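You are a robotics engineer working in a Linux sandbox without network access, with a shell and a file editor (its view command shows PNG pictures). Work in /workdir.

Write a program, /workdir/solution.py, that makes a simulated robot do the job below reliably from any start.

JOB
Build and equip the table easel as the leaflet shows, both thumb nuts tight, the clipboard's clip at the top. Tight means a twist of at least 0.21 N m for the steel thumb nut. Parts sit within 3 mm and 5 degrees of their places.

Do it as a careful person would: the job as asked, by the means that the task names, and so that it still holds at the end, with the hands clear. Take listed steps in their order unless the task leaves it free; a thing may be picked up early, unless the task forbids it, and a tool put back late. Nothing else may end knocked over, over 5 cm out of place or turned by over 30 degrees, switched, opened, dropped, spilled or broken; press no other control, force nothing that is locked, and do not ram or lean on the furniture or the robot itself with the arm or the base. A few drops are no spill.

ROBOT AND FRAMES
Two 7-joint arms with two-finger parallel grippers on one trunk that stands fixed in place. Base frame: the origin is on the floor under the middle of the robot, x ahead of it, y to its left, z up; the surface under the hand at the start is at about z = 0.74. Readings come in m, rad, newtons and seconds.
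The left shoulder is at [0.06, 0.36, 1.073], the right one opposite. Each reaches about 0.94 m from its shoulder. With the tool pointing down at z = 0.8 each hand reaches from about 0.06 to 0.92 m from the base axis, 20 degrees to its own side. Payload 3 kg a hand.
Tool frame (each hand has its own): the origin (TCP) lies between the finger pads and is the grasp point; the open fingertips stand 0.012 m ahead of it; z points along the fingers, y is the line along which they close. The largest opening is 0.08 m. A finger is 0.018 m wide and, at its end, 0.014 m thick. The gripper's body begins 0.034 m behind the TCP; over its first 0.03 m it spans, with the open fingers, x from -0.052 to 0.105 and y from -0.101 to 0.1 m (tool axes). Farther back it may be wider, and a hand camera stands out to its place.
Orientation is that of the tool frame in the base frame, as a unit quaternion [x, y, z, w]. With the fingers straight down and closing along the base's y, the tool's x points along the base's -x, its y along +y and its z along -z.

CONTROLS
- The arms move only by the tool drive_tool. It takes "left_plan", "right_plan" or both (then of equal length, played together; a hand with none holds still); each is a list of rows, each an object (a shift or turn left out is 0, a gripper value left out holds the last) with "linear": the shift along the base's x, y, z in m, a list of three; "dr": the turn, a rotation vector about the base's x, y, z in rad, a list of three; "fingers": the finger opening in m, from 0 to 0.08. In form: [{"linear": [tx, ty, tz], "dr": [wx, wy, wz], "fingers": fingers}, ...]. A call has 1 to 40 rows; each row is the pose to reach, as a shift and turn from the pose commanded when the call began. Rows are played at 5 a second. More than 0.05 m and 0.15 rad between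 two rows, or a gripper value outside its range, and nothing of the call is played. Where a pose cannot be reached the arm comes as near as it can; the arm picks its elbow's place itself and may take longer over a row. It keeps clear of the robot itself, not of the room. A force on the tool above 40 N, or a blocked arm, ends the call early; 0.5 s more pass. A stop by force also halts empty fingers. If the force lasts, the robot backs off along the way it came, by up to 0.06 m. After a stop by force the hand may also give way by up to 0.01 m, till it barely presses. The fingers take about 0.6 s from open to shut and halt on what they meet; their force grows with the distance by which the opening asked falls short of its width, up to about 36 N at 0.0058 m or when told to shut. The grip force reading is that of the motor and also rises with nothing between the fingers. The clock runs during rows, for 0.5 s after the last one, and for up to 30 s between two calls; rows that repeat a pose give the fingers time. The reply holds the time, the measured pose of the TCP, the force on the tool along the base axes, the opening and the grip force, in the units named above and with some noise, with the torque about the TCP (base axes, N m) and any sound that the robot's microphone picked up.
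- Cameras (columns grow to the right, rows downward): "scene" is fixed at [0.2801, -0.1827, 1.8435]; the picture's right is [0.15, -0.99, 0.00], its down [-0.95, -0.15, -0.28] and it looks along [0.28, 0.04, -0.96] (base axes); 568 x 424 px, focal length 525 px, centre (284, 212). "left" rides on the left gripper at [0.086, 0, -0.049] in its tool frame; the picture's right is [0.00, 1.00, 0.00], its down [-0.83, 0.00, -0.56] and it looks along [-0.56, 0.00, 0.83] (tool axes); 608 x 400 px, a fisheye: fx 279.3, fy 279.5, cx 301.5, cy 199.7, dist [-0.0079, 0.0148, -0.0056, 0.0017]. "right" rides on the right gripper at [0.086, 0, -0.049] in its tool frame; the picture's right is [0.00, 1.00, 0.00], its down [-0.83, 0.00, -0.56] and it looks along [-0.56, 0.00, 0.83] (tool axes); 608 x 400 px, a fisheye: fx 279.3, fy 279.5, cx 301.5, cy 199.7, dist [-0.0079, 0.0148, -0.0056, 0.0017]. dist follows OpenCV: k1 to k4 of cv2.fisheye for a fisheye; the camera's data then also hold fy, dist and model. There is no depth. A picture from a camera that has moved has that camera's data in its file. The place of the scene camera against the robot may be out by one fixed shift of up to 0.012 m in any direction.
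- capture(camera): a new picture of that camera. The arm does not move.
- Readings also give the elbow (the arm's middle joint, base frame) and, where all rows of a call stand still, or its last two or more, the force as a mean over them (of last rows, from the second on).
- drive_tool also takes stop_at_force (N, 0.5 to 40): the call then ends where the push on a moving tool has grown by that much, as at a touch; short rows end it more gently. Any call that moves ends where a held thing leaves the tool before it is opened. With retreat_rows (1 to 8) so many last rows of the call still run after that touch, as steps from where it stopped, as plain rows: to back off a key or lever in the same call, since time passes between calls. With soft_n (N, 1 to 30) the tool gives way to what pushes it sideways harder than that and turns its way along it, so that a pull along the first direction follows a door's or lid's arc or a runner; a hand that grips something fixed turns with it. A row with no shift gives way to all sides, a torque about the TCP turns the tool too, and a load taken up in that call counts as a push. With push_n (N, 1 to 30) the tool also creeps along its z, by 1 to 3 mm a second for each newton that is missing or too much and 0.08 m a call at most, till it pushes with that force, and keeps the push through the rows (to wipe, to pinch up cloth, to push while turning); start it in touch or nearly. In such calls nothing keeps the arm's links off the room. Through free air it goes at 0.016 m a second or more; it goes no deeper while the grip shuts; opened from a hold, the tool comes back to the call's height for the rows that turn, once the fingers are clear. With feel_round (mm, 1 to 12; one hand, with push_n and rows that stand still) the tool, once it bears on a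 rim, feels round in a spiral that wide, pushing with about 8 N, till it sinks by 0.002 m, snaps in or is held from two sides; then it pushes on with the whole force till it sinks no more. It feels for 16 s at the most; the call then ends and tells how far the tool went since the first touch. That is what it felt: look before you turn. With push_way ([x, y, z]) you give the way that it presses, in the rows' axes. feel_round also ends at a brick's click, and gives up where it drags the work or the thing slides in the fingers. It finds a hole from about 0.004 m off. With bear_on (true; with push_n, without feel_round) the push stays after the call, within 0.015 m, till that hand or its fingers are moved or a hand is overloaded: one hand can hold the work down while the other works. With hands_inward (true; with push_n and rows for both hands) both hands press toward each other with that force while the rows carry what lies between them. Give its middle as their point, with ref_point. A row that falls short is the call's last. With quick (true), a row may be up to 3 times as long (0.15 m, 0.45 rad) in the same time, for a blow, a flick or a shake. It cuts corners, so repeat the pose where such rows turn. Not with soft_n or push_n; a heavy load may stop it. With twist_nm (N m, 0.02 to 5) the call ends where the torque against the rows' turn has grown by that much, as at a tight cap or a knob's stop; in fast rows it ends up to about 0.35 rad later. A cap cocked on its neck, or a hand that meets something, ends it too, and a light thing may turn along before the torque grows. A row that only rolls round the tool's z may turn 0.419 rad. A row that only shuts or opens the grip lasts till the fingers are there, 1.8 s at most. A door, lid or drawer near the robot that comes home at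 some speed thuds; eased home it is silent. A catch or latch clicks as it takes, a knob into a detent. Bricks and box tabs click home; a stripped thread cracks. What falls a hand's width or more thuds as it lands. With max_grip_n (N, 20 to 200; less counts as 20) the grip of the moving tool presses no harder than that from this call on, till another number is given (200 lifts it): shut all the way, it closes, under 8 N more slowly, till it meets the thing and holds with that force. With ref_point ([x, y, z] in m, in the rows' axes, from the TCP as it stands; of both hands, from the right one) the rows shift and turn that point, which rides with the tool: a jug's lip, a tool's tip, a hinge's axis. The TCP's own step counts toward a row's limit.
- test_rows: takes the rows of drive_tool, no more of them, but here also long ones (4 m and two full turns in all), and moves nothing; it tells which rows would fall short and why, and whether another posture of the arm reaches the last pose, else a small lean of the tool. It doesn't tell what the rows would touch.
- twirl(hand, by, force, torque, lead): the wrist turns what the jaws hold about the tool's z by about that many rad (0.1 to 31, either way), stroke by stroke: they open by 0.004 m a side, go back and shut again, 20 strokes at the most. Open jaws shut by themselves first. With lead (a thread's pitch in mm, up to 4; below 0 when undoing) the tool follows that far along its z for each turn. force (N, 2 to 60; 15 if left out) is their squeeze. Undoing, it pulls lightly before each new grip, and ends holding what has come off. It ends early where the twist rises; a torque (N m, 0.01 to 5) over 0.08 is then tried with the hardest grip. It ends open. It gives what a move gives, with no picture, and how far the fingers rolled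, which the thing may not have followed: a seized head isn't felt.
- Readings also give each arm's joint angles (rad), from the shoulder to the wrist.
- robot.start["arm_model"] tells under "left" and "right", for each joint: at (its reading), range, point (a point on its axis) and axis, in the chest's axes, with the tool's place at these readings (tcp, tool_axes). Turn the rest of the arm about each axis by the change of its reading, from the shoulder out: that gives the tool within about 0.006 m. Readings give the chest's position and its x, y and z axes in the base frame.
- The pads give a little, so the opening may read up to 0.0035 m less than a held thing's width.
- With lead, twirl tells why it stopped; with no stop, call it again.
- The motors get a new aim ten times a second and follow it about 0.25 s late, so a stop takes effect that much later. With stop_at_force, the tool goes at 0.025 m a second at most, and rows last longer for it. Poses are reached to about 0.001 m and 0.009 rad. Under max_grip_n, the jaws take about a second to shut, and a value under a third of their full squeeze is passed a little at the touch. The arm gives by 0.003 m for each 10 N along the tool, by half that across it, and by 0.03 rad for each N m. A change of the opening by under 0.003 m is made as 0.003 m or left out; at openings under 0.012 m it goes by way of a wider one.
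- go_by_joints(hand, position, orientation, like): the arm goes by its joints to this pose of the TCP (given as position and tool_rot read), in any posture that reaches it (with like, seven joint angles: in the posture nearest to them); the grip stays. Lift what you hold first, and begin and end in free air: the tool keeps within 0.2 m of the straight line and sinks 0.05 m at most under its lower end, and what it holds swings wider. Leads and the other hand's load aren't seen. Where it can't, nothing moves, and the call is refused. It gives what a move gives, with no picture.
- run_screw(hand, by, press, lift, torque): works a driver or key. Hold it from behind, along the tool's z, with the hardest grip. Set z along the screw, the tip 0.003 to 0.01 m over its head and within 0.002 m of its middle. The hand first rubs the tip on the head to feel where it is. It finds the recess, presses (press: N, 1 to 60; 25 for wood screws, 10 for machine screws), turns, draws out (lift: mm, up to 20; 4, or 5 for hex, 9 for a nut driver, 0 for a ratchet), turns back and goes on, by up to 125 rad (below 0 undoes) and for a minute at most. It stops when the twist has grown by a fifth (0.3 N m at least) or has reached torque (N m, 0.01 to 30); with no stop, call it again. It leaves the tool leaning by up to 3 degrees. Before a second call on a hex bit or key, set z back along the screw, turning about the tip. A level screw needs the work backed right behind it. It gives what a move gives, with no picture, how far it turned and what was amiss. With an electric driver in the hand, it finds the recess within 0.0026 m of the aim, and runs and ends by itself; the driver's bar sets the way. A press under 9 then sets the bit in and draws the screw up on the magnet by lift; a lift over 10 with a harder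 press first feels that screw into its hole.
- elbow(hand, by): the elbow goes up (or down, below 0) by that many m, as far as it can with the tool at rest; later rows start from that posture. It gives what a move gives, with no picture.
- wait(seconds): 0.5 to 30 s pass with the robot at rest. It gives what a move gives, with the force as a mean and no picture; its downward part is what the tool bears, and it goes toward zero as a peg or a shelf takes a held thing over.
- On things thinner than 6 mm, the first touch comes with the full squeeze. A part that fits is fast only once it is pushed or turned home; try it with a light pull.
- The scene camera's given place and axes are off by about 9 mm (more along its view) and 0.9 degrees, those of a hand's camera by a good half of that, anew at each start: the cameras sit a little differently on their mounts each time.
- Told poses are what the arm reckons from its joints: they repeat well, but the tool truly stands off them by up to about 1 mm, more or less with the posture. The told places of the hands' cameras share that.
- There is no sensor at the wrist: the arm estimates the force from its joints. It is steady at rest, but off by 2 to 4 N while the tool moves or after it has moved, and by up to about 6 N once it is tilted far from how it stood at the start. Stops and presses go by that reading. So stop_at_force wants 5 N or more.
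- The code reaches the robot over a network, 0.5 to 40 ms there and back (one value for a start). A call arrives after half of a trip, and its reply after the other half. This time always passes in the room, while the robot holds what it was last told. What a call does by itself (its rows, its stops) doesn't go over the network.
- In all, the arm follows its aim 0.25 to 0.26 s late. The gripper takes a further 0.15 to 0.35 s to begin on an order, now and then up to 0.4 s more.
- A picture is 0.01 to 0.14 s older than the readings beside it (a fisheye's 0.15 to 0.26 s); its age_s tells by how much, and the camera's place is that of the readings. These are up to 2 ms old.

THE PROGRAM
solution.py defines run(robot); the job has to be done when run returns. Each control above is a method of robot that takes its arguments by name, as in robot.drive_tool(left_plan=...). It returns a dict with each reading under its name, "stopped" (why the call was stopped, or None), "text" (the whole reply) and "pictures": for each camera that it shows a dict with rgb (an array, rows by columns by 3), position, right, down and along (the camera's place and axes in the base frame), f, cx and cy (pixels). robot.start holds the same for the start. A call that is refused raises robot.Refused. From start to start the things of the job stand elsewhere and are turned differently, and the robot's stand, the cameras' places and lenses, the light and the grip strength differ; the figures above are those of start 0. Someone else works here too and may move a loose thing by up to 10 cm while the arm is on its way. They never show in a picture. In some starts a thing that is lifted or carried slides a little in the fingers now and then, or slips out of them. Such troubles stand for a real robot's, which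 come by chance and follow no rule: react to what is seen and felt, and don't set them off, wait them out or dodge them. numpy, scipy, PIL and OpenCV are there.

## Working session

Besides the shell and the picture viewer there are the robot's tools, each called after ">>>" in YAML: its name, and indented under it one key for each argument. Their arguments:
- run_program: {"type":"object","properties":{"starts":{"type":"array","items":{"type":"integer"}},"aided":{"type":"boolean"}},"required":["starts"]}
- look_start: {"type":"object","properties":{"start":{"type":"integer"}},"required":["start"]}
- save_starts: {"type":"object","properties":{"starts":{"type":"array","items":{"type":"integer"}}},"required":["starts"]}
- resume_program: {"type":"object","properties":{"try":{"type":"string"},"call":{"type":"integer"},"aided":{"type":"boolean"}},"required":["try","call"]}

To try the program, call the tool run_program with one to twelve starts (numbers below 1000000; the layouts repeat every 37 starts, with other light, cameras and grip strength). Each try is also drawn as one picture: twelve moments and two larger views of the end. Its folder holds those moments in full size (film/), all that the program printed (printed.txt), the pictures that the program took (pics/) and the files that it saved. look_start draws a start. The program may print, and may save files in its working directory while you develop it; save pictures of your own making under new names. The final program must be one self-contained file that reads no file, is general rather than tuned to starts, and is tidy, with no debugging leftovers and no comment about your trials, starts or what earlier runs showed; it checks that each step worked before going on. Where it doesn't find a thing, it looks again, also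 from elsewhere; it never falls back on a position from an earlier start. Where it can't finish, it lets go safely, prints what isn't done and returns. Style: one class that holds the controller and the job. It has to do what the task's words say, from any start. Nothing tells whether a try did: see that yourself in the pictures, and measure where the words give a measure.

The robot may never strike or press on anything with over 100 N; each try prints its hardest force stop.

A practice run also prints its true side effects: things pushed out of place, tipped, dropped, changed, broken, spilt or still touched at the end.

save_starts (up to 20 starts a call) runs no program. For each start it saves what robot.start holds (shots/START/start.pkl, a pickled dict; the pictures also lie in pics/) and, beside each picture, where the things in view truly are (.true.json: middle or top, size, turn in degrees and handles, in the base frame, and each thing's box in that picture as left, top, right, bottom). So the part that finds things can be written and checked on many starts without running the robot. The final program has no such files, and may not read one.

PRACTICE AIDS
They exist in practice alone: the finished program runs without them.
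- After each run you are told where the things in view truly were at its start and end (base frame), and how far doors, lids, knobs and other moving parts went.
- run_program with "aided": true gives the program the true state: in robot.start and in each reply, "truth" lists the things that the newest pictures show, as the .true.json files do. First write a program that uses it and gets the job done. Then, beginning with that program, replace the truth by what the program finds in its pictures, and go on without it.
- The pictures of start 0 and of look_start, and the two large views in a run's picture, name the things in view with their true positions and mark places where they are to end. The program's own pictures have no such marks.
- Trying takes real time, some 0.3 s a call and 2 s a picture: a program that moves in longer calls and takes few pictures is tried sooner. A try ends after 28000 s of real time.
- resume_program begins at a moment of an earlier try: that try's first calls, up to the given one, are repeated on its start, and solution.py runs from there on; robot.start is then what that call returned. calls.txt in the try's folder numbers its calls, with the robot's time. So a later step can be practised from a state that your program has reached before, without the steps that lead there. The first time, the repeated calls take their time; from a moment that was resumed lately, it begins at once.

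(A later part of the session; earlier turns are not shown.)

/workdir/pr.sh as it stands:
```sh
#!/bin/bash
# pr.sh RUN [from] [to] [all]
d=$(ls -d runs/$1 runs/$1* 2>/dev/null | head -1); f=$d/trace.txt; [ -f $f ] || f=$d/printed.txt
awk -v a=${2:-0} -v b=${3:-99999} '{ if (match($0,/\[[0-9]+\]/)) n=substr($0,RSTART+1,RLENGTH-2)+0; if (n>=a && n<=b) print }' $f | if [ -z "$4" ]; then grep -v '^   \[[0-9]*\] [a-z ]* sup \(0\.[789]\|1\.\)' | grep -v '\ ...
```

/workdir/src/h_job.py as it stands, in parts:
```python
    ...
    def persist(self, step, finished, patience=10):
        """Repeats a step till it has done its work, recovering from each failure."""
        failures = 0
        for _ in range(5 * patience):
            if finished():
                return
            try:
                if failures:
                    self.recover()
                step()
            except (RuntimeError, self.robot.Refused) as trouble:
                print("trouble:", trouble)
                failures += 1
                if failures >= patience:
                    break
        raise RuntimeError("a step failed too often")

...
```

>>> run_program:
  starts: [8,10,11,12,17,18,19,22,23,24,26,27]
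  aided: true

```text
start 8: the program ran to its end; ended at 262 s after 107 calls; force stops 0; side effects: none; picture: runs/034_start8/film.png
truly, at the start (base frame, m): black clamp bar middle [0.645, 0.2, 0.765], turned -90.0 degrees; lipped easel ledge middle [0.83, 0.2, 0.773], turned -90.0 degrees; easel cheek middle [0.64, -0.435, 0.802], turned -180.0 degrees; easel slat middle [0.705, 0.2, 0.764], turned -90.0 degrees; red stop peg middle [0.539, -0.361, 0.763], turned -31.0 degrees; nylon washer middle [0.667, 0.125, 0.751], turned -5.0 degrees; blue water cup middle [0.611, 0.324, 0.772], turned 3.0 degrees; easel cheek middle [0.57, -0.435, 0.802], turned -180.0 degrees; easel slat middle [0.766, 0.2, 0.764], turned -90.0 degrees; red stop peg middle [0.527, -0.297, 0.763], turned 118.0 degrees; nylon washer middle [0.549, 0.042, 0.751], turned -124.0 degrees; yellow water cup middle [0.587, 0.206, 0.772], turned 83.0 degrees; green low-tack tape middle [0.565, 0.11, 0.758], turned -90.0 degrees; sketch clipboard middle [0.77, -0.435, 0.771], turned -90.0 degrees; steel thumb nut middle [0.555, -0.085, 0.757], turned -90.0 degrees; steel thumb nut middle [0.555, -0.147, 0.757], turned -90.0 degrees
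truly, at the end (base frame, m): black clamp bar middle [0.645, 0.2, 0.765], turned -90.0 degrees; lipped easel ledge middle [0.833, 0.221, 0.773], turned -84.0 degrees; easel cheek middle [0.777, 0.049, 0.802], turned -92.0 degrees; easel slat middle [0.709, 0.225, 0.764], turned -86.0 degrees; red stop peg middle [0.539, -0.361, 0.763], turned -31.0 degrees; nylon washer middle [0.667, 0.125, 0.751], turned -5.0 degrees; blue water cup middle [0.611, 0.324, 0.772], turned 3.0 degrees; easel cheek middle [0.773, -0.09, 0.802], turned -92.0 degrees; easel slat middle [0.769, 0.223, 0.764], turned -84.0 degrees; red stop peg middle [0.527, -0.297, 0.763], turned 118.0 degrees; nylon washer middle [0.549, 0.042, 0.751], turned -124.0 degrees; yellow water cup middle [0.587, 0.206, 0.772], turned 83.0 degrees; green low-tack tape middle [0.565, 0.11, 0.758], turned -90.0 degrees; sketch clipboard middle [0.77, -0.435, 0.771], turned -90.0 degrees; steel thumb nut middle [0.555, -0.085, 0.757], turned -90.0 degrees; steel thumb nut middle [0.555, -0.147, 0.757], turned -90.0 degrees
giving up: a step failed too often
not done: clamp bar, left washer, right washer, left nut, right nut, middle slat, top slat, ledge, left peg, right peg, clipboard, tape, yellow cup, blue cup

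start 10: the program ran to its end; ended at 1166 s after 497 calls; force stops 0; side effects: none; picture: runs/034_start10/film.png
truly, at the start (base frame, m): black clamp bar middle [0.545, 0.15, 0.765], turned -90.0 degrees; lipped easel ledge middle [0.73, 0.15, 0.773], turned -90.0 degrees; easel cheek middle [0.54, -0.485, 0.802], turned -180.0 degrees; easel slat middle [0.605, 0.15, 0.764], turned -90.0 degrees; red stop peg middle [0.657, -0.362, 0.763], turned -170.0 degrees; nylon washer middle [0.637, 0.023, 0.751], turned -18.0 degrees; blue water cup middle [0.465, 0.24, 0.772], turned -90.0 degrees; easel cheek middle [0.47, -0.485, 0.802], turned -180.0 degrees; easel slat middle [0.666, 0.15, 0.764], turned -90.0 degrees; red stop peg middle [0.421, -0.286, 0.763], turned 149.0 degrees; nylon washer middle [0.545, 0.024, 0.751], turned -50.0 degrees; yellow water cup middle [0.475, 0.139, 0.772], turned 21.0 degrees; green low-tack tape middle [0.446, 0.021, 0.758], turned 45.0 degrees; sketch clipboard middle [0.67, -0.485, 0.771], turned -90.0 degrees; steel thumb nut middle [0.454, -0.076, 0.757], turned 178.0 degrees; steel thumb nut middle [0.423, -0.228, 0.757], turned 149.0 degrees
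truly, at the end (base frame, m): black clamp bar middle [0.728, -0.127, 0.787], turned -89.0 degrees; lipped easel ledge middle [0.73, 0.15, 0.773], turned -90.0 degrees; easel cheek middle [0.635, -0.057, 0.802], turned -90.0 degrees; easel slat middle [0.628, -0.073, 0.834], turned -86.0 degrees; red stop peg middle [0.657, -0.362, 0.763], turned -170.0 degrees; nylon washer middle [0.728, -0.161, 0.795], turned -8.0 degrees; blue water cup middle [0.465, 0.24, 0.772], turned -90.0 degrees; easel cheek middle [0.636, -0.197, 0.801], turned -90.0 degrees; easel slat middle [0.599, -0.127, 0.823], turned -89.0 degrees; red stop peg middle [0.421, -0.286, 0.763], turned 149.0 degrees; nylon washer middle [0.727, -0.092, 0.795], turned -20.0 degrees; yellow water cup middle [0.475, 0.139, 0.772], turned 21.0 degrees; green low-tack tape middle [0.446, 0.021, 0.758], turned 45.0 degrees; sketch clipboard middle [0.67, -0.485, 0.771], turned -90.0 degrees; steel thumb nut middle [0.728, -0.092, 0.806], turned 153.0 degrees; steel thumb nut middle [0.728, -0.162, 0.806], turned 101.0 degrees
giving up: a step failed too often
not done: top slat, ledge, left peg, right peg, clipboard, tape, yellow cup, blue cup

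start 11: the program crashed; ended at 856 s after 496 calls; force stops 0; side effects: none; picture: runs/034_start11/film.png
truly, at the start (base frame, m): black clamp bar middle [0.645, 0.3, 0.765], turned -90.0 degrees; lipped easel ledge middle [0.83, 0.3, 0.773], turned -90.0 degrees; easel cheek middle [0.64, -0.335, 0.802], turned 180.0 degrees; easel slat middle [0.705, 0.3, 0.764], turned -90.0 degrees; red stop peg middle [0.613, -0.276, 0.763], turned -104.0 degrees; nylon washer middle [0.731, 0.319, 0.751], turned -10.0 degrees; blue water cup middle [0.502, 0.404, 0.769], turned 47.0 degrees; easel cheek middle [0.57, -0.335, 0.802], turned 180.0 degrees; easel slat middle [0.766, 0.3, 0.764], turned -90.0 degrees; red stop peg middle [0.568, -0.159, 0.768], turned -36.0 degrees; nylon washer middle [0.617, 0.185, 0.751], turned -3.0 degrees; yellow water cup middle [0.565, 0.302, 0.772], turned -90.0 degrees; green low-tack tape middle [0.565, 0.21, 0.758], turned -90.0 degrees; sketch clipboard middle [0.77, -0.335, 0.771], turned -90.0 degrees; steel thumb nut middle [0.533, 0.0, 0.757], turned -146.0 degrees; steel thumb nut middle [0.555, -0.047, 0.757], turned -90.0 degrees
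truly, at the end (base frame, m): black clamp bar middle [0.731, 0.058, 0.787], turned -59.0 degrees; lipped easel ledge middle [0.83, 0.3, 0.773], turned -90.0 degrees; easel cheek middle [0.615, 0.068, 0.802], turned -58.0 degrees; easel slat middle [0.705, 0.3, 0.764], turned -90.0 degrees; red stop peg middle [0.611, -0.302, 0.756], turned 138.0 degrees; nylon washer middle [0.726, 0.209, 0.759], turned -90.0 degrees; blue water cup middle [0.501, 0.404, 0.769], turned 47.0 degrees; easel cheek middle [0.689, -0.051, 0.802], turned -58.0 degrees; easel slat middle [0.766, 0.3, 0.764], turned -90.0 degrees; red stop peg middle [0.59, -0.211, 0.756], turned -47.0 degrees; nylon washer middle [0.713, 0.087, 0.795], turned -16.0 degrees; yellow water cup middle [0.565, 0.302, 0.772], turned -90.0 degrees; green low-tack tape middle [0.565, 0.21, 0.758], turned -90.0 degrees; sketch clipboard middle [0.77, -0.335, 0.771], turned -90.0 degrees; steel thumb nut middle [0.557, -0.021, 0.773], turned -113.0 degrees; steel thumb nut middle [0.596, -0.039, 0.773], turned -64.0 degrees
giving up (dev): too long
Traceback (most recent call last):
  File "solution.py", line 2425, in run
    Dev(robot).run()
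    ~~~~~~~~~~~~~~^^
  File "solution.py", line 2303, in run
    self.persist(lambda: self.advance(joint), lambda: self.next_joint() is not joint)
    ~~~~~~~~~~~~^^^^^^^^^^^^^^^^^^^^^^^^^^^^^^^^^^^^^^^^^^^^^^^^^^^^^^^^^^^^^^^^^^^^^
  File "solution.py", line 2266, in persist
    step()
    ~~~~^^
  File "solution.py", line 2303, in <lambda>
    self.persist(lambda: self.advance(joint), lambda: self.next_joint() is not joint)
                         ~~~~~~~~~~~~^^^^^^^
  File "solution.py", line 2418, in advance
    if s.robot.n-s.n0>(330 if joint.kind=='nut' else 230) or s.robot.n>1150 and not STATE: print('giving up (dev): too long'); s.save('stop'); raise KeyError('dev stop')
                                                                                                                                               ^^^^^^^^^^^^^^^^^^^^^^^^^^
KeyError: 'dev stop'

start 12: the program crashed; ended at 1035 s after 469 calls; force stops 1, the hardest at 40 N; side effects: none; picture: runs/034_start12/film.png
truly, at the start (base frame, m): black clamp bar middle [0.595, 0.2, 0.765], turned -90.0 degrees; lipped easel ledge middle [0.78, 0.2, 0.773], turned -90.0 degrees; easel cheek middle [0.59, -0.435, 0.802], turned -180.0 degrees; easel slat middle [0.655, 0.2, 0.764], turned -90.0 degrees; red stop peg middle [0.547, -0.345, 0.763], turned 115.0 degrees; nylon washer middle [0.691, 0.285, 0.751], turned -12.0 degrees; blue water cup middle [0.484, 0.331, 0.772], turned -141.0 degrees; easel cheek middle [0.52, -0.435, 0.802], turned -180.0 degrees; easel slat middle [0.716, 0.2, 0.764], turned -90.0 degrees; red stop peg middle [0.535, -0.239, 0.763], turned 99.0 degrees; nylon washer middle [0.5, 0.012, 0.751], turned 39.0 degrees; yellow water cup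 middle [0.513, 0.187, 0.772], turned -102.0 degrees; green low-tack tape middle [0.515, 0.11, 0.758], turned -90.0 degrees; sketch clipboard middle [0.72, -0.435, 0.771], turned -90.0 degrees; steel thumb nut middle [0.503, -0.098, 0.757], turned -70.0 degrees; steel thumb nut middle [0.518, -0.185, 0.757], turned -141.0 degrees
truly, at the end (base frame, m): black clamp bar middle [0.78, -0.077, 0.787], turned -90.0 degrees; lipped easel ledge middle [0.587, -0.076, 0.809], turned -91.0 degrees; easel cheek middle [0.688, -0.006, 0.802], turned -90.0 degrees; easel slat middle [0.712, -0.076, 0.845], turned -91.0 degrees; red stop peg middle [0.71, 0.031, 0.855], turned 114.0 degrees; nylon washer middle [0.78, -0.111, 0.795], turned -9.0 degrees; blue water cup middle [0.484, 0.331, 0.772], turned -141.0 degrees; easel cheek middle [0.687, -0.146, 0.801], turned -90.0 degrees; easel slat middle [0.651, -0.076, 0.823], turned -91.0 degrees; red stop peg middle [0.606, -0.209, 0.772], turned 87.0 degrees; nylon washer middle [0.781, -0.042, 0.795], turned 114.0 degrees; yellow water cup middle [0.513, 0.187, 0.772], turned -102.0 degrees; green low-tack tape middle [0.515, 0.11, 0.758], turned -90.0 degrees; sketch clipboard middle [0.72, -0.435, 0.771], turned -90.0 degrees; steel thumb nut middle [0.78, -0.041, 0.806], turned 128.0 degrees; steel thumb nut middle [0.78, -0.111, 0.806], turned -125.0 degrees
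Traceback (most recent call last):
  File "solution.py", line 2425, in run
    Dev(robot).run()
    ~~~~~~~~~~~~~~^^
  File "solution.py", line 2303, in run
    self.persist(lambda: self.advance(joint), lambda: self.next_joint() is not joint)
    ~~~~~~~~~~~~^^^^^^^^^^^^^^^^^^^^^^^^^^^^^^^^^^^^^^^^^^^^^^^^^^^^^^^^^^^^^^^^^^^^^
  File "solution.py", line 2266, in persist
    step()
    ~~~~^^
  File "solution.py", line 2303, in <lambda>
    self.persist(lambda: self.advance(joint), lambda: self.next_joint() is not joint)
                         ~~~~~~~~~~~~^^^^^^^
  File "solution.py", line 2419, in advance
    return super().advance(joint)
           ~~~~~~~~~~~~~~~^^^^^^^
  File "solution.py", line 2192, in advance
    self.find_missing()
    ~~~~~~~~~~~~~~~~~^^
  File "solution.py", line 2389, in find_missing
    try: super().find_missing()
         ~~~~~~~~~~~~~~~~~~~~^^
  File "solution.py", line 1371, in find_missing
    self.spot_parts(views)
    ~~~~~~~~~~~~~~~^^^^^^^
  File "solution.py", line 1353, in spot_parts
    self.adopt(kind, found, views)
    ~~~~~~~~~~^^^^^^^^^^^^^^^^^^^^
  File "solution.py", line 1323, in adopt
    self.trace("closer " + kind, closer[0], SHAPES[kind], found, found.T, self.solids())
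    ~~~~~~~~~~^^^^^^^^^^^^^^^^^^^^^^^^^^^^^^^^^^^^^^^^^^^^^^^^^^^^^^^^^^^^^^^^^^^^^^^^^^
  File "solution.py", line 2366, in trace
    print(f'   [{view.n}] {tag:9s} sup {found.support:.2f} n {found.count:.0f} d',mm(inv(prior)@found.T),'doubt',six(found.doubt)[:3])
                                                                                                                     ^^^^^^^^^^^
AttributeError: 'types.SimpleNamespace' object has no attribute 'doubt'. Did you mean: 'count'?

start 17: the program ran to its end; ended at 1536 s after 696 calls; force stops 0; side effects: none; picture: runs/034_start17/film.png
truly, at the start (base frame, m): black clamp bar middle [0.595, 0.25, 0.765], turned -90.0 degrees; lipped easel ledge middle [0.78, 0.25, 0.773], turned -90.0 degrees; easel cheek middle [0.59, -0.385, 0.802], turned -180.0 degrees; easel slat middle [0.655, 0.25, 0.764], turned -90.0 degrees; red stop peg middle [0.474, -0.35, 0.763], turned 13.0 degrees; nylon washer middle [0.522, 0.098, 0.751], turned -177.0 degrees; blue water cup middle [0.594, 0.382, 0.772], turned 162.0 degrees; easel cheek middle [0.52, -0.385, 0.802], turned -180.0 degrees; easel slat middle [0.716, 0.25, 0.764], turned -90.0 degrees; red stop peg middle [0.505, -0.253, 0.763], turned 58.0 degrees; nylon washer middle [0.519, -0.079, 0.751], turned -87.0 degrees; yellow water cup middle [0.489, 0.273, 0.772], turned 80.0 degrees; green low-tack tape middle [0.489, 0.173, 0.758], turned -145.0 degrees; sketch clipboard middle [0.72, -0.385, 0.771], turned -90.0 degrees; steel thumb nut middle [0.501, -0.023, 0.757], turned 125.0 degrees; steel thumb nut middle [0.457, -0.143, 0.752], turned -143.0 degrees
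truly, at the end (base frame, m): black clamp bar middle [0.778, -0.027, 0.787], turned -90.0 degrees; lipped easel ledge middle [0.585, -0.027, 0.809], turned -90.0 degrees; easel cheek middle [0.686, 0.043, 0.802], turned -90.0 degrees; easel slat middle [0.711, -0.027, 0.846], turned -90.0 degrees; red stop peg middle [0.708, 0.08, 0.855], turned -2.0 degrees; nylon washer middle [0.779, 0.008, 0.795], turned 33.0 degrees; blue water cup middle [0.598, -0.191, 0.776], turned 86.0 degrees; easel cheek middle [0.686, -0.097, 0.801], turned -90.0 degrees; easel slat middle [0.649, -0.026, 0.823], turned -90.0 degrees; red stop peg middle [0.707, -0.133, 0.854], turned 74.0 degrees; nylon washer middle [0.778, -0.062, 0.795], turned -88.0 degrees; yellow water cup middle [0.674, -0.191, 0.776], turned -46.0 degrees; green low-tack tape middle [0.755, -0.191, 0.774], turned 170.0 degrees; sketch clipboard middle [0.642, -0.027, 0.838], turned -90.0 degrees; steel thumb nut middle [0.778, -0.062, 0.806], turned -143.0 degrees; steel thumb nut middle [0.779, 0.008, 0.806], turned -109.0 degrees
The easel is built and equipped.

start 18: the program ran to its end; ended at 1784 s after 908 calls; force stops 0; side effects: none; picture: runs/034_start18/film.png
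truly, at the start (base frame, m): black clamp bar middle [0.695, 0.15, 0.765], turned -90.0 degrees; lipped easel ledge middle [0.88, 0.15, 0.773], turned -90.0 degrees; easel cheek middle [0.69, -0.485, 0.802], turned -180.0 degrees; easel slat middle [0.755, 0.15, 0.764], turned -90.0 degrees; red stop peg middle [0.618, -0.302, 0.768], turned 31.0 degrees; nylon washer middle [0.671, 0.052, 0.751], turned -53.0 degrees; blue water cup middle [0.615, 0.24, 0.772], turned -90.0 degrees; easel cheek middle [0.62, -0.485, 0.802], turned -180.0 degrees; easel slat middle [0.816, 0.15, 0.764], turned -90.0 degrees; red stop peg middle [0.729, -0.403, 0.763], turned 167.0 degrees; nylon washer middle [0.605, -0.075, 0.751], turned -90.0 degrees; yellow water cup middle [0.615, 0.152, 0.772], turned -90.0 degrees; green low-tack tape middle [0.615, 0.06, 0.758], turned -90.0 degrees; sketch clipboard middle [0.82, -0.485, 0.771], turned -90.0 degrees; steel thumb nut middle [0.605, -0.135, 0.757], turned -90.0 degrees; steel thumb nut middle [0.617, -0.229, 0.757], turned -5.0 degrees
truly, at the end (base frame, m): black clamp bar middle [0.878, -0.128, 0.787], turned -89.0 degrees; lipped easel ledge middle [0.685, -0.128, 0.809], turned -90.0 degrees; easel cheek middle [0.785, -0.058, 0.802], turned -90.0 degrees; easel slat middle [0.748, -0.129, 0.823], turned -90.0 degrees; red stop peg middle [0.806, -0.235, 0.855], turned 150.0 degrees; blue water cup middle [0.698, -0.293, 0.776], turned -59.0 degrees; easel cheek middle [0.785, -0.198, 0.801], turned -90.0 degrees; easel slat middle [0.81, -0.128, 0.845], turned -90.0 degrees; red stop peg middle [0.806, -0.021, 0.855], turned 165.0 degrees; nylon washer middle [0.878, -0.163, 0.795], turned 104.0 degrees; yellow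 water cup middle [0.774, -0.293, 0.776], turned -109.0 degrees; green low-tack tape middle [0.856, -0.292, 0.774], turned 165.0 degrees; sketch clipboard middle [0.741, -0.129, 0.838], turned -90.0 degrees; steel thumb nut middle [0.878, -0.093, 0.806], turned -127.0 degrees; steel thumb nut middle [0.878, -0.163, 0.806], turned -39.0 degrees; yellow painting smock middle [0.989, 0.432, 0.772], its own corners (two of the hem, then the upper outer ends) [[0.984, 0.511, 0.741], [0.994, 0.439, 0.741], [0.891, 0.383, 0.741], [1.066, 0.487, 0.741]], the middle of its top edge [0.967, 0.349, 0.745], 20% lying open
The easel is built and equipped.

start 19: the program ran to its end; ended at 223 s after 92 calls; force stops 0; side effects: none; picture: runs/034_start19/film.png
truly, at the start (base frame, m): black clamp bar middle [0.695, 0.15, 0.765], turned -90.0 degrees; lipped easel ledge middle [0.88, 0.15, 0.773], turned -90.0 degrees; easel cheek middle [0.69, -0.485, 0.802], turned 180.0 degrees; easel slat middle [0.755, 0.15, 0.764], turned -90.0 degrees; red stop peg middle [0.724, -0.378, 0.763], turned 82.0 degrees; nylon washer middle [0.602, -0.139, 0.751], turned 140.0 degrees; blue water cup middle [0.673, 0.297, 0.769], turned 9.0 degrees; easel cheek middle [0.62, -0.485, 0.802], turned 180.0 degrees; easel slat middle [0.816, 0.15, 0.764], turned -90.0 degrees; red stop peg middle [0.821, -0.348, 0.763], turned 68.0 degrees; nylon washer middle [0.731, 0.061, 0.751], turned 94.0 degrees; yellow water cup middle [0.597, 0.141, 0.772], turned 58.0 degrees; green low-tack tape middle [0.633, 0.052, 0.758], turned 132.0 degrees; sketch clipboard middle [0.82, -0.485, 0.771], turned -90.0 degrees; steel thumb nut middle [0.615, -0.079, 0.757], turned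 83.0 degrees; steel thumb nut middle [0.618, -0.205, 0.757], turned -59.0 degrees
truly, at the end (base frame, m): black clamp bar middle [0.695, 0.15, 0.765], turned -90.0 degrees; lipped easel ledge middle [0.88, 0.15, 0.773], turned -90.0 degrees; easel cheek middle [0.785, -0.057, 0.802], turned -90.0 degrees; easel slat middle [0.755, 0.15, 0.764], turned -90.0 degrees; nylon washer middle [0.602, -0.139, 0.751], turned 140.0 degrees; blue water cup middle [0.673, 0.297, 0.769], turned 9.0 degrees; easel cheek middle [0.71, -0.349, 0.771], turned 59.0 degrees; easel slat middle [0.816, 0.15, 0.764], turned -90.0 degrees; red stop peg middle [0.821, -0.348, 0.763], turned 68.0 degrees; nylon washer middle [0.731, 0.061, 0.751], turned 94.0 degrees; yellow water cup middle [0.597, 0.141, 0.772], turned 58.0 degrees; green low-tack tape middle [0.633, 0.052, 0.758], turned 132.0 degrees; sketch clipboard middle [0.82, -0.485, 0.771], turned -90.0 degrees; steel thumb nut middle [0.615, -0.079, 0.757], turned 83.0 degrees; steel thumb nut middle [0.618, -0.205, 0.757], turned -59.0 degrees; yellow painting smock middle [0.989, 0.432, 0.772], its own corners (two of the hem, then the upper outer ends) [[0.984, 0.511, 0.741], [0.994, 0.439, 0.741], [0.891, 0.383, 0.741], [1.066, 0.487, 0.741]], the middle of its top edge [0.967, 0.349, 0.745], 20% lying open
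giving up: a step failed too often
not done: right cheek, clamp bar, left washer, right washer, left nut, right nut, middle slat, top slat, ledge, left peg, right peg, clipboard, tape, yellow cup, blue cup

start 22: the program crashed; ended at 1591 s after 781 calls; force stops 0; side effects: none; picture: runs/034_start22/film.png
truly, at the start (base frame, m): black clamp bar middle [0.695, 0.15, 0.765], turned -90.0 degrees; lipped easel ledge middle [0.88, 0.15, 0.773], turned -90.0 degrees; easel cheek middle [0.69, -0.485, 0.802], turned -180.0 degrees; easel slat middle [0.755, 0.15, 0.764], turned -90.0 degrees; red stop peg middle [0.662, -0.426, 0.763], turned 116.0 degrees; nylon washer middle [0.709, 0.034, 0.751], turned -6.0 degrees; blue water cup middle [0.582, 0.242, 0.772], turned 55.0 degrees; easel cheek middle [0.62, -0.485, 0.802], turned -180.0 degrees; easel slat middle [0.816, 0.15, 0.764], turned -90.0 degrees; red stop peg middle [0.6, -0.32, 0.768], turned -90.0 degrees; nylon washer middle [0.601, -0.067, 0.751], turned -60.0 degrees; yellow water cup middle [0.615, 0.152, 0.772], turned -90.0 degrees; green low-tack tape middle [0.637, 0.045, 0.758], turned 7.0 degrees; sketch clipboard middle [0.82, -0.485, 0.771], turned -90.0 degrees; steel thumb nut middle [0.605, -0.135, 0.757], turned -90.0 degrees; steel thumb nut middle [0.586, -0.199, 0.757], turned -44.0 degrees
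truly, at the end (base frame, m): black clamp bar middle [0.878, -0.126, 0.787], turned -89.0 degrees; lipped easel ledge middle [0.685, -0.128, 0.809], turned -89.0 degrees; easel cheek middle [0.784, -0.056, 0.802], turned -89.0 degrees; easel slat middle [0.748, -0.127, 0.823], turned -90.0 degrees; red stop peg middle [0.806, -0.019, 0.855], turned 115.0 degrees; nylon washer middle [0.878, -0.161, 0.795], turned -51.0 degrees; blue water cup middle [0.582, 0.242, 0.772], turned 55.0 degrees; easel cheek middle [0.786, -0.196, 0.801], turned -90.0 degrees; easel slat middle [0.81, -0.126, 0.846], turned -90.0 degrees; red stop peg middle [0.786, -0.293, 0.76], turned -159.0 degrees; nylon washer middle [0.877, -0.091, 0.795], turned -117.0 degrees; yellow water cup middle [0.615, 0.152, 0.772], turned -90.0 degrees; green low-tack tape middle [0.637, 0.045, 0.758], turned 7.0 degrees; sketch clipboard middle [0.82, -0.485, 0.771], turned -90.0 degrees; steel thumb nut middle [0.879, -0.161, 0.806], turned -47.0 degrees; steel thumb nut middle [0.878, -0.091, 0.806], turned -65.0 degrees
giving up (dev): not found: peg
Traceback (most recent call last):
  File "solution.py", line 2389, in find_missing
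    try: super().find_missing()
         ~~~~~~~~~~~~~~~~~~~~^^
  File "solution.py", line 1373, in find_missing
    raise RuntimeError("not found: " + ", ".join(sorted(self.missing())))
RuntimeError: not found: peg

During handling of the above exception, another exception occurred:

Traceback (most recent call last):
  File "solution.py", line 2425, in run
    Dev(robot).run()
    ~~~~~~~~~~~~~~^^
  File "solution.py", line 2303, in run
    self.persist(lambda: self.advance(joint), lambda: self.next_joint() is not joint)
    ~~~~~~~~~~~~^^^^^^^^^^^^^^^^^^^^^^^^^^^^^^^^^^^^^^^^^^^^^^^^^^^^^^^^^^^^^^^^^^^^^
  File "solution.py", line 2266, in persist
    step()
    ~~~~^^
  File "solution.py", line 2303, in <lambda>
    self.persist(lambda: self.advance(joint), lambda: self.next_joint() is not joint)
                         ~~~~~~~~~~~~^^^^^^^
  File "solution.py", line 2419, in advance
    return super().advance(joint)
           ~~~~~~~~~~~~~~~^^^^^^^
  File "solution.py", line 2192, in advance
    self.find_missing()
    ~~~~~~~~~~~~~~~~~^^
  File "solution.py", line 2393, in find_missing
    if s.nf>=1: print('giving up (dev):',e); raise KeyError('dev stop')
                                             ^^^^^^^^^^^^^^^^^^^^^^^^^^
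KeyError: 'dev stop'

start 23: the program ran to its end; ended at 1573 s after 800 calls; force stops 0; side effects: none; picture: runs/034_start23/film.png
truly, at the start (base frame, m): black clamp bar middle [0.695, 0.1, 0.765], turned -90.0 degrees; lipped easel ledge middle [0.88, 0.1, 0.773], turned -90.0 degrees; easel cheek middle [0.69, -0.535, 0.802], turned -180.0 degrees; easel slat middle [0.755, 0.1, 0.764], turned -90.0 degrees; red stop peg middle [0.588, -0.477, 0.763], turned -151.0 degrees; nylon washer middle [0.585, -0.127, 0.751], turned 5.0 degrees; blue water cup middle [0.612, 0.224, 0.772], turned -97.0 degrees; easel cheek middle [0.62, -0.535, 0.802], turned -180.0 degrees; easel slat middle [0.816, 0.1, 0.764], turned -90.0 degrees; red stop peg middle [0.622, -0.347, 0.763], turned -170.0 degrees; nylon washer middle [0.671, 0.025, 0.751], turned -48.0 degrees; yellow water cup middle [0.615, 0.102, 0.772], turned -90.0 degrees; green low-tack tape middle [0.615, 0.01, 0.758], turned -90.0 degrees; sketch clipboard middle [0.82, -0.535, 0.771], turned -90.0 degrees; steel thumb nut middle [0.605, -0.185, 0.757], turned -90.0 degrees; steel thumb nut middle [0.576, -0.234, 0.757], turned 130.0 degrees
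truly, at the end (base frame, m): black clamp bar middle [0.878, -0.179, 0.787], turned -90.0 degrees; lipped easel ledge middle [0.686, -0.179, 0.809], turned -90.0 degrees; easel cheek middle [0.786, -0.109, 0.802], turned -90.0 degrees; easel slat middle [0.749, -0.178, 0.823], turned -90.0 degrees; red stop peg middle [0.807, -0.285, 0.855], turned -151.0 degrees; nylon washer middle [0.88, -0.214, 0.795], turned 34.0 degrees; blue water cup middle [0.698, -0.343, 0.776], turned -67.0 degrees; easel cheek middle [0.786, -0.249, 0.801], turned -90.0 degrees; easel slat middle [0.811, -0.179, 0.845], turned -90.0 degrees; red stop peg middle [0.807, -0.072, 0.855], turned -168.0 degrees; yellow water cup middle [0.774, -0.343, 0.776], turned -11.0 degrees; green low-tack tape middle [0.856, -0.343, 0.774], turned 64.0 degrees; sketch clipboard middle [0.742, -0.179, 0.838], turned -90.0 degrees; steel thumb nut middle [0.879, -0.214, 0.806], turned -84.0 degrees; steel thumb nut middle [0.879, -0.144, 0.806], turned -151.0 degrees; easel parts board middle [0.735, -0.215, 0.752], turned -90.0 degrees
The easel is built and equipped.

start 24: the program ran to its end; ended at 1408 s after 667 calls; force stops 0; side effects: none; picture: runs/034_start24/film.png
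truly, at the start (base frame, m): black clamp bar middle [0.595, 0.2, 0.765], turned -90.0 degrees; lipped easel ledge middle [0.78, 0.2, 0.773], turned -90.0 degrees; easel cheek middle [0.59, -0.435, 0.802], turned 180.0 degrees; easel slat middle [0.655, 0.2, 0.764], turned -90.0 degrees; red stop peg middle [0.559, -0.323, 0.763], turned -9.0 degrees; nylon washer middle [0.531, 0.084, 0.751], turned 96.0 degrees; blue water cup middle [0.483, 0.287, 0.772], turned 176.0 degrees; easel cheek middle [0.52, -0.435, 0.802], turned 180.0 degrees; easel slat middle [0.716, 0.2, 0.764], turned -90.0 degrees; red stop peg middle [0.643, -0.301, 0.763], turned -163.0 degrees; nylon washer middle [0.693, 0.223, 0.751], turned 0.0 degrees; yellow water cup middle [0.482, 0.186, 0.772], turned 16.0 degrees; green low-tack tape middle [0.5, -0.025, 0.758], turned 94.0 degrees; sketch clipboard middle [0.72, -0.435, 0.771], turned -90.0 degrees; steel thumb nut middle [0.505, -0.085, 0.757], turned -90.0 degrees; steel thumb nut middle [0.505, -0.147, 0.757], turned -90.0 degrees
truly, at the end (base frame, m): black clamp bar middle [0.777, -0.076, 0.787], turned -90.0 degrees; lipped easel ledge middle [0.584, -0.076, 0.809], turned -90.0 degrees; easel cheek middle [0.685, -0.007, 0.802], turned -90.0 degrees; easel slat middle [0.71, -0.077, 0.845], turned -90.0 degrees; red stop peg middle [0.705, -0.184, 0.855], turned -9.0 degrees; blue water cup middle [0.596, -0.241, 0.776], turned 45.0 degrees; easel cheek middle [0.684, -0.147, 0.801], turned -90.0 degrees; easel slat middle [0.648, -0.077, 0.823], turned -90.0 degrees; red stop peg middle [0.706, 0.031, 0.855], turned -162.0 degrees; nylon washer middle [0.777, -0.112, 0.795], turned 24.0 degrees; yellow water cup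 middle [0.673, -0.241, 0.776], turned 106.0 degrees; green low-tack tape middle [0.754, -0.241, 0.774], turned 168.0 degrees; sketch clipboard middle [0.641, -0.077, 0.838], turned -90.0 degrees; steel thumb nut middle [0.778, -0.042, 0.806], turned 108.0 degrees; steel thumb nut middle [0.777, -0.112, 0.806], turned -85.0 degrees; yellow painting smock middle [0.889, 0.482, 0.772], its own corners (two of the hem, then the upper outer ends) [[0.884, 0.561, 0.741], [0.894, 0.489, 0.741], [0.791, 0.433, 0.741], [0.966, 0.537, 0.741]], the middle of its top edge [0.867, 0.399, 0.745], 20% lying open
The easel is built and equipped.

start 26: the program ran to its end; ended at 1428 s after 664 calls; force stops 0; side effects: none; picture: runs/034_start26/film.png
truly, at the start (base frame, m): black clamp bar middle [0.595, 0.2, 0.765], turned -90.0 degrees; lipped easel ledge middle [0.78, 0.2, 0.773], turned -90.0 degrees; easel cheek middle [0.59, -0.435, 0.802], turned 180.0 degrees; easel slat middle [0.655, 0.2, 0.764], turned -90.0 degrees; red stop peg middle [0.646, -0.313, 0.763], turned 164.0 degrees; nylon washer middle [0.482, 0.188, 0.751], turned -111.0 degrees; blue water cup middle [0.501, 0.324, 0.772], turned -143.0 degrees; easel cheek middle [0.52, -0.435, 0.802], turned 180.0 degrees; easel slat middle [0.716, 0.2, 0.764], turned -90.0 degrees; red stop peg middle [0.53, -0.294, 0.763], turned -124.0 degrees; nylon washer middle [0.511, 0.009, 0.751], turned -69.0 degrees; yellow water cup middle [0.504, 0.25, 0.772], turned 0.0 degrees; green low-tack tape middle [0.515, 0.11, 0.758], turned -90.0 degrees; sketch clipboard middle [0.72, -0.435, 0.771], turned -90.0 degrees; steel thumb nut middle [0.505, -0.085, 0.757], turned -90.0 degrees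; steel thumb nut middle [0.467, -0.14, 0.757], turned -79.0 degrees
truly, at the end (base frame, m): black clamp bar middle [0.778, -0.078, 0.787], turned -90.0 degrees; lipped easel ledge middle [0.585, -0.077, 0.809], turned -90.0 degrees; easel cheek middle [0.686, -0.007, 0.802], turned -90.0 degrees; easel slat middle [0.71, -0.078, 0.845], turned -90.0 degrees; red stop peg middle [0.707, 0.029, 0.855], turned 163.0 degrees; nylon washer middle [0.778, -0.113, 0.795], turned -96.0 degrees; blue water cup middle [0.597, -0.242, 0.776], turned -83.0 degrees; easel cheek middle [0.685, -0.147, 0.801], turned -90.0 degrees; easel slat middle [0.648, -0.078, 0.823], turned -90.0 degrees; red stop peg middle [0.706, -0.185, 0.855], turned -123.0 degrees; nylon washer middle [0.778, -0.042, 0.795], turned 66.0 degrees; yellow water cup middle [0.673, -0.241, 0.776], turned 45.0 degrees; green low-tack tape middle [0.755, -0.241, 0.774], turned -90.0 degrees; sketch clipboard middle [0.641, -0.079, 0.838], turned -90.0 degrees; steel thumb nut middle [0.778, -0.042, 0.806], turned 127.0 degrees; steel thumb nut middle [0.778, -0.112, 0.806], turned -3.0 degrees
The easel is built and equipped.

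start 27: the program crashed; ended at 394 s after 196 calls; force stops 0; side effects: none; picture: runs/034_start27/film.png
truly, at the start (base frame, m): black clamp bar middle [0.595, 0.3, 0.765], turned -90.0 degrees; lipped easel ledge middle [0.78, 0.3, 0.773], turned -90.0 degrees; easel cheek middle [0.59, -0.335, 0.802], turned -180.0 degrees; easel slat middle [0.655, 0.3, 0.764], turned -90.0 degrees; red stop peg middle [0.473, -0.218, 0.763], turned -151.0 degrees; nylon washer middle [0.681, 0.274, 0.751], turned -22.0 degrees; blue water cup middle [0.485, 0.417, 0.772], turned -159.0 degrees; easel cheek middle [0.52, -0.335, 0.802], turned -180.0 degrees; easel slat middle [0.716, 0.3, 0.764], turned -90.0 degrees; red stop peg middle [0.488, -0.263, 0.763], turned -133.0 degrees; nylon washer middle [0.5, 0.146, 0.751], turned -43.0 degrees; yellow water cup middle [0.515, 0.302, 0.772], turned -90.0 degrees; green low-tack tape middle [0.486, 0.23, 0.758], turned -70.0 degrees; sketch clipboard middle [0.72, -0.335, 0.771], turned -90.0 degrees; steel thumb nut middle [0.521, 0.013, 0.757], turned 76.0 degrees; steel thumb nut middle [0.486, -0.087, 0.757], turned 162.0 degrees
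truly, at the end (base frame, m): black clamp bar middle [0.736, 0.077, 0.793], turned -78.0 degrees; lipped easel ledge middle [0.78, 0.3, 0.773], turned -90.0 degrees; easel cheek middle [0.667, 0.078, 0.802], turned -92.0 degrees; easel slat middle [0.655, 0.3, 0.764], turned -90.0 degrees; red stop peg middle [0.473, -0.218, 0.763], turned -151.0 degrees; nylon washer middle [0.681, 0.292, 0.751], turned -21.0 degrees; easel cheek middle [0.661, -0.062, 0.802], turned -92.0 degrees; easel slat middle [0.716, 0.3, 0.764], turned -90.0 degrees; red stop peg middle [0.488, -0.263, 0.763], turned -133.0 degrees; nylon washer middle [0.5, 0.146, 0.751], turned -43.0 degrees; yellow water cup middle [0.515, 0.302, 0.772], turned -90.0 degrees; green low-tack tape middle [0.486, 0.23, 0.758], turned -70.0 degrees; sketch clipboard middle [0.72, -0.335, 0.771], turned -90.0 degrees; steel thumb nut middle [0.521, 0.013, 0.757], turned 76.0 degrees; steel thumb nut middle [0.486, -0.087, 0.757], turned 162.0 degrees; table easel leaflet middle [0.937, 0.015, 0.873], turned -90.0 degrees
giving up (dev): not found: bar
Traceback (most recent call last):
  File "solution.py", line 2389, in find_missing
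    try: super().find_missing()
         ~~~~~~~~~~~~~~~~~~~~^^
  File "solution.py", line 1373, in find_missing
    raise RuntimeError("not found: " + ", ".join(sorted(self.missing())))
RuntimeError: not found: bar

During handling of the above exception, another exception occurred:

Traceback (most recent call last):
  File "solution.py", line 2425, in run
    Dev(robot).run()
    ~~~~~~~~~~~~~~^^
  File "solution.py", line 2303, in run
    self.persist(lambda: self.advance(joint), lambda: self.next_joint() is not joint)
    ~~~~~~~~~~~~^^^^^^^^^^^^^^^^^^^^^^^^^^^^^^^^^^^^^^^^^^^^^^^^^^^^^^^^^^^^^^^^^^^^^
  File "solution.py", line 2266, in persist
    step()
    ~~~~^^
  File "solution.py", line 2303, in <lambda>
    self.persist(lambda: self.advance(joint), lambda: self.next_joint() is not joint)
                         ~~~~~~~~~~~~^^^^^^^
  File "solution.py", line 2419, in advance
    return super().advance(joint)
           ~~~~~~~~~~~~~~~^^^^^^^
  File "solution.py", line 2192, in advance
    self.find_missing()
    ~~~~~~~~~~~~~~~~~^^
  File "solution.py", line 2393, in find_missing
    if s.nf>=1: print('giving up (dev):',e); raise KeyError('dev stop')
                                             ^^^^^^^^^^^^^^^^^^^^^^^^^^
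KeyError: 'dev stop'
```

```bash
cd /workdir; for i in 8 10 11 12 17 18 19 22 23 24 26 27; do echo "--- $i $(grep DROPS runs/034_start$i/trace.txt)"; ./pr.sh 034_start$i | grep "INJECT\|trouble\|handover\|giving\|stopped:" | grep -v "sank and bears" | sed 's/\[\[.*//; s/share.*at//; s/trouble: //; s/drive_tool stopped: stopped in//' | cut -c1-80 | uniq -c | sed 's/^ *1 //; s/  */ /g' | tr '\n' ';' | cut -c1-1000; echo; done
```

```text
--- 8 DROPS {'peg': 2, 'nut': 1, 'blue cup': 1}
the easel isn't seen where it was; 10 the clamp bar is out of reach wherever the plate stands;giving up: a step failed too often;

--- 10 DROPS {'slat': 2, 'tape': 1, 'cheek': 2}
 [67] INJECT drop cheek [ -80.68 -215.39 30.8 -1.71 -3.68 -47.1 ];the cheek slipped out of the fingers; [77] handover right [ 580. 0. 944.12 12.29 -60.61 -146.32] [100. 7.8 7.85 -0. 1;the washer isn't seen in the hand; [278] row 13 (right hand): the torque grew by the amount asked; [283] row 2 (right hand): the torque grew by the amount asked; [288] row 2 (right hand): the torque grew by the amount asked; [293] row 2 (right hand): the torque grew by the amount asked; [298] row 3 (right hand): the torque grew by the amount asked; [388] row 6 (right hand): the torque grew by the amount asked; [393] row 6 (right hand): the torque grew by the amount asked; [403] row 2 (right hand): the torque grew by the amount asked; [408] row 2 (right hand): the torque grew by the amount asked; [413] row 3 (right hand): the torque grew by the amount asked;the slat isn't where it was; [476] INJECT drop slat [ 20.13 65.73 93.32 0.22 -19.12 0.22];the slat slipped out of the fingers; 9 the top slat is out of

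--- 11 DROPS {'washer': 1, 'slat': 1, 'cheek': 2}
 [84] INJECT drop cheek [ -77.99 -198.47 36.39 0.34 1.25 -42.93];the cheek slipped out of the fingers; [94] handover right [ 580. 100. 944.04 12.29 -60.61 -146.32] [100. 7.8 7.85 -0.; [213] INJECT drop washer [ -0.27 197.02 17.76 -0.02 -0.25 2.74];the washer slipped out of the fingers;giving up (dev): too long;

--- 12 DROPS {'blue cup': 1, 'yellow cup': 1, 'peg': 2}
 [145] row 1 (left hand): the force on the tool passed its limit at 40 N (the r; [247] row 5 (right hand): the torque grew by the amount asked; [252] row 4 (right hand): the torque grew by the amount asked; [257] row 5 (right hand): the torque grew by the amount asked; [262] row 6 (right hand): the torque grew by the amount asked; [351] row 3 (right hand): the torque grew by the amount asked; [356] row 5 (right hand): the torque grew by the amount asked; [361] row 7 (right hand): the torque grew by the amount asked; [366] row 3 (right hand): the torque grew by the amount asked; [459] INJECT drop peg [ -56.58 -136.21 69.48 -3.88 -10.35 28.44];the peg slipped out of the fingers;

--- 17 DROPS {'nut': 1, 'yellow cup': 1, 'slat': 1}
 [154] INJECT drop nut [-16.6 31.35 57.9 -3.45 -3.78 -71.83];the nut slipped out of the fingers; [227] row 7 (left hand): the torque grew by the amount asked; [232] row 9 (left hand): the torque grew by the amount asked; [242] row 14 (left hand): the torque grew by the amount asked; [257] row 4 (left hand): the torque grew by the amount asked; [272] row 14 (left hand): the torque grew by the amount asked; [277] row 6 (left hand): the torque grew by the amount asked; [282] row 6 (left hand): the torque grew by the amount asked; [287] row 2 (left hand): the torque grew by the amount asked; [292] row 7 (left hand): the torque grew by the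 amount asked; [393] row 8 (right hand): the torque grew by the amount asked; [398] row 3 (right hand): the torque grew by the amount asked; [403] row 3 (right hand): the torque grew by the amount asked; [408] row 4 (right hand): the torque grew by the amount asked; [413] row 5 (right hand): the torque grew by the amount asked; [470] INJECT drop slat [ 23.

--- 18 DROPS {'cheek': 1, 'clipboard': 1}
 [71] INJECT drop cheek [-27.74 -38.35 45.31 1.3 2.47 -23.92];the cheek slipped out of the fingers; [81] handover right [ 580. 0. 944.38 12.29 -60.61 -146.32] [ 100. 9.18 7.85 10.; [89] row 6 (right hand): the held thing left the tool;the cheek slipped out of the fingers; [97] handover right [ 580. 0. 944.38 12.29 -60.61 -146.32] [100. 7.8 7.85 -0. 1; [105] row 11 (right hand): the held thing left the tool;the cheek slipped out of the fingers; [123] handover right [ 580. 0. 944.38 12.29 -60.61 -146.32] [100. 7.8 7.85 -0. ;the cheek slid in the fingers; [339] row 15 (right hand): the torque grew by the amount asked; [344] row 6 (right hand): the torque grew by the amount asked; [354] row 5 (right hand): the torque grew by the amount asked; [419] row 13 (right hand): the torque grew by the amount asked; [424] row 3 (right hand): the torque grew by the amount asked; [429] row 3 (right hand): the torque grew by the amount asked; [434] row 4 (right hand): the torque grew by the amount asked

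--- 19 DROPS {'cheek': 2, 'tape': 1, 'bar': 1}
 [70] INJECT drop cheek [-100.38 -241.75 31.49 -0.29 -0.4 -56.73];the cheek slipped out of the fingers; 9 the right cheek is out of reach wherever the plate stands;giving up: a step failed too often;

--- 22 DROPS {'slat': 1, 'peg': 2, 'bar': 1}
the cheek isn't where it was;the washer isn't where it was; [180] row 3 (right hand): the held thing left the tool;the bar slipped out of the fingers; [242] row 4 (right hand): the held thing left the tool;the nut slipped out of the fingers; [335] row 7 (right hand): the torque grew by the amount asked; [340] row 3 (right hand): the torque grew by the amount asked; [345] row 3 (right hand): the torque grew by the amount asked; [350] row 3 (right hand): the torque grew by the amount asked; [445] row 16 (right hand): the torque grew by the amount asked; [450] row 5 (right hand): the torque grew by the amount asked; [455] row 6 (right hand): the torque grew by the amount asked; [465] row 6 (right hand): the torque grew by the amount asked; [470] row 7 (right hand): the torque grew by the amount asked; [480] row 6 (right hand): the torque grew by the amount asked; [490] row 2 (right hand): the torque grew by the amount asked; [500] row 7 (right hand): the torque grew by the amount asked; [

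--- 23 DROPS {'tape': 1, 'clipboard': 1, 'yellow cup': 1}
the cheek slid in the fingers; [284] row 7 (right hand): the torque grew by the amount asked; [289] row 3 (right hand): the torque grew by the amount asked; [294] row 4 (right hand): the torque grew by the amount asked; [391] row 8 (right hand): the torque grew by the amount asked; [396] row 4 (right hand): the torque grew by the amount asked; [401] row 3 (right hand): the torque grew by the amount asked; [406] row 3 (right hand): the torque grew by the amount asked; [411] row 5 (right hand): the torque grew by the amount asked;the ledge isn't where it was; [643] INJECT drop clipboard [ 33.25 -356.69 11.37 -0.02 0.04 -0. ];the clipboard slipped out of the fingers; [661] row 7 (right hand): the held thing left the tool;the clipboard slipped out of the fingers; [697] INJECT drop tape [-10.25 -39.68 120.05 -1.68 -4.45 -67.78];the tape slipped out of the fingers; [751] INJECT drop yellow cup [-123.2 172.29 50.55 -0.26 0.54 3.33];the yellow cup slipped out of the fingers;

--- 24 DROPS {'blue cup': 1, 'clipboard': 1, 'washer': 2}
the cheek isn't seen in the hand; [170] INJECT drop washer [-66.89 197.41 12.92 -0.34 -0.19 -9.61];the washer slipped out of the fingers; [228] row 16 (right hand): the torque grew by the amount asked; [283] row 19 (right hand): the torque grew by the amount asked; [288] row 2 (right hand): the torque grew by the amount asked; [293] row 2 (right hand): the torque grew by the amount asked; [298] row 3 (right hand): the torque grew by the amount asked; [348] row 18 (right hand): the torque grew by the amount asked; [393] row 18 (right hand): the torque grew by the amount asked; [398] row 3 (right hand): the torque grew by the amount asked; [403] row 3 (right hand): the torque grew by the amount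 asked; [408] row 3 (right hand): the torque grew by the amount asked; [547] INJECT drop clipboard [ 23.42 -270.57 47.46 -0.01 -0.82 -0.19];the clipboard slipped out of the fingers; [634] INJECT drop blue cup [-147.53 153.7 23.15 -0.18 0.28 155.09];the blue cup slipped out of the fingers;

--- 26 DROPS {'slat': 2, 'clipboard': 1}
the washer isn't where it was; [225] row 4 (right hand): the torque grew by the amount asked; [230] row 4 (right hand): the torque grew by the amount asked; [235] row 5 (right hand): the torque grew by the amount asked; [252] row 7 (right hand): the held thing left the tool;the nut slipped out of the fingers; [347] row 14 (right hand): the torque grew by the amount asked; [352] row 3 (right hand): the torque grew by the amount asked; [357] row 3 (right hand): the torque grew by the amount asked; [367] row 4 (right hand): the torque grew by the amount asked; [372] row 4 (right hand): the torque grew by the amount asked; [377] row 5 (right hand): the torque grew by the amount asked; [425] INJECT drop slat [ -6.54 208.12 86.67 -0.05 -8.77 -0.37];the slat slipped out of the fingers;the left hand has no free way; [543] INJECT drop clipboard [ 15.32 -241.8 97.61 -0.04 -0.91 0.06];the clipboard slipped out of the fingers;

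--- 27 DROPS {'blue cup': 1, 'washer': 2, 'bar': 1}
 [112] INJECT drop bar [ 37.18 60.78 101.84 0.26 -0.04 -1.74];the bar slipped out of the fingers;giving up (dev): not found: bar;
```

```bash
cd /workdir && sed -i "s/| grep -v '\\\\\] \\\\(error/| grep -v 'torque grew\\\\|sank and bears\\\\|^chest\\\\|^the .* tool went' | grep -v '\\\\] \\\\(error/" pr.sh && cat pr.sh | tail -1 | cut -c150-420; ./pr.sh 034_start8 60 110 all | grep -v "^chest\|load\|error" | cut -c1-130 | head -40
```

```text
hen grep -v '^   \[[0-9]*\] [a-z ]* sup \(0\.[789]\|1\.\)' | grep -v 'torque grew\|sank and bears\|^chest\|^the .* tool went' | grep -v '\] \(error\|after\|turned\|seated\|sits\) '; else cat; fi | sed 's/; the commanded pose.*//; s/doubt.*//; s/  */ /g' | cut -c1-170
 [61] easel sup 0.99 n 329 d [ 0.12 -0.06 -0.26 -0. 0. 0.01] 
 [62] after [-0.27 0.05 -0.24 0.06 0.01 0.05] [0.5 0.6 1.1]
 [63] easel sup 1.00 n 306 d [ 0.04 -0.15 0.18 -0.04 0.05 -0.01] 
 [63] seated [-0.96 0.17 -0.25 0.08 -0.03 0.05]
 [66] easel sup 0.99 n 341 d [ 0.19 0.44 -0.09 0.01 -0.08 0.04] 
 [66] cheek sup 0.92 n 201 d [ 0.12 0.2 -0.02 0.05 -0.36 0.03] 
 [66] sits [ 0.12 0.2 -0.02 0.05 -0.36 0.03]
== [66] t=151 cpu=33 left cheek TRUE d=[ 0.6 1.2 -0.8] tilt 0 vs 0
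 [68] cheek sup 0.88 n 189 d [ 0.31 0.1 -0.44 0.29 -0.28 0.07] 
 [75] easel sup 0.14 n 73 d [-1.66 -0.11 0.5 -0.75 0.52 0.59] 
trouble: the easel isn't seen where it was
 [75] recover
 [82] easel sup 0.94 n 523 d [39.94 56.02 -0.17 -0.09 0.03 -1.76] 
== [82] t=197 cpu=44 recovered
 [86] easel sup 0.82 n 438 d [-0.16 0.2 0.17 0.21 -0.05 -0.07] 
 [88] easel sup 0.82 n 417 d [-0.12 -0.05 0.09 -0.04 0.06 0.07] 
 [89] after [ 0.01 0.46 -0.5 -0.01 0.13 0.07] [-1. 0.3 1.2]
 [90] easel sup 0.86 n 386 d [ 0.24 -0.02 -0.03 -0.02 -0.11 -0.03] 
 [90] seated [-0.71 0.61 -0.28 0.1 0.09 -0.05]
 [93] easel sup 0.82 n 448 d [ 0.01 0.02 -0.17 0.03 -0. 0.01] 
 [93] cheek sup 0.94 n 200 d [ 0.04 0.69 0.05 -0.1 -0.17 -0.06] 
 [93] sits [ 0.04 0.69 0.05 -0.1 -0.17 -0.06]
== [93] t=229 cpu=53 right cheek TRUE d=[ 0.4 0. -1. ] tilt 0 vs 0
trouble: the clamp bar is out of reach wherever the plate stands
 [93] recover
== [94] t=231 cpu=54 recovered
trouble: the clamp bar is out of reach wherever the plate stands
 [94] recover
== [95] t=234 cpu=56 recovered
trouble: the clamp bar is out of reach wherever the plate stands
 [95] recover
== [96] t=236 cpu=57 recovered
trouble: the clamp bar is out of reach wherever the plate stands
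 [96] recover
== [97] t=238 cpu=58 recovered
trouble: the clamp bar is out of reach wherever the plate stands
 [97] recover
== [98] t=240 cpu=59 recovered
trouble: the clamp bar is out of reach wherever the plate stands
 [98] recover
```

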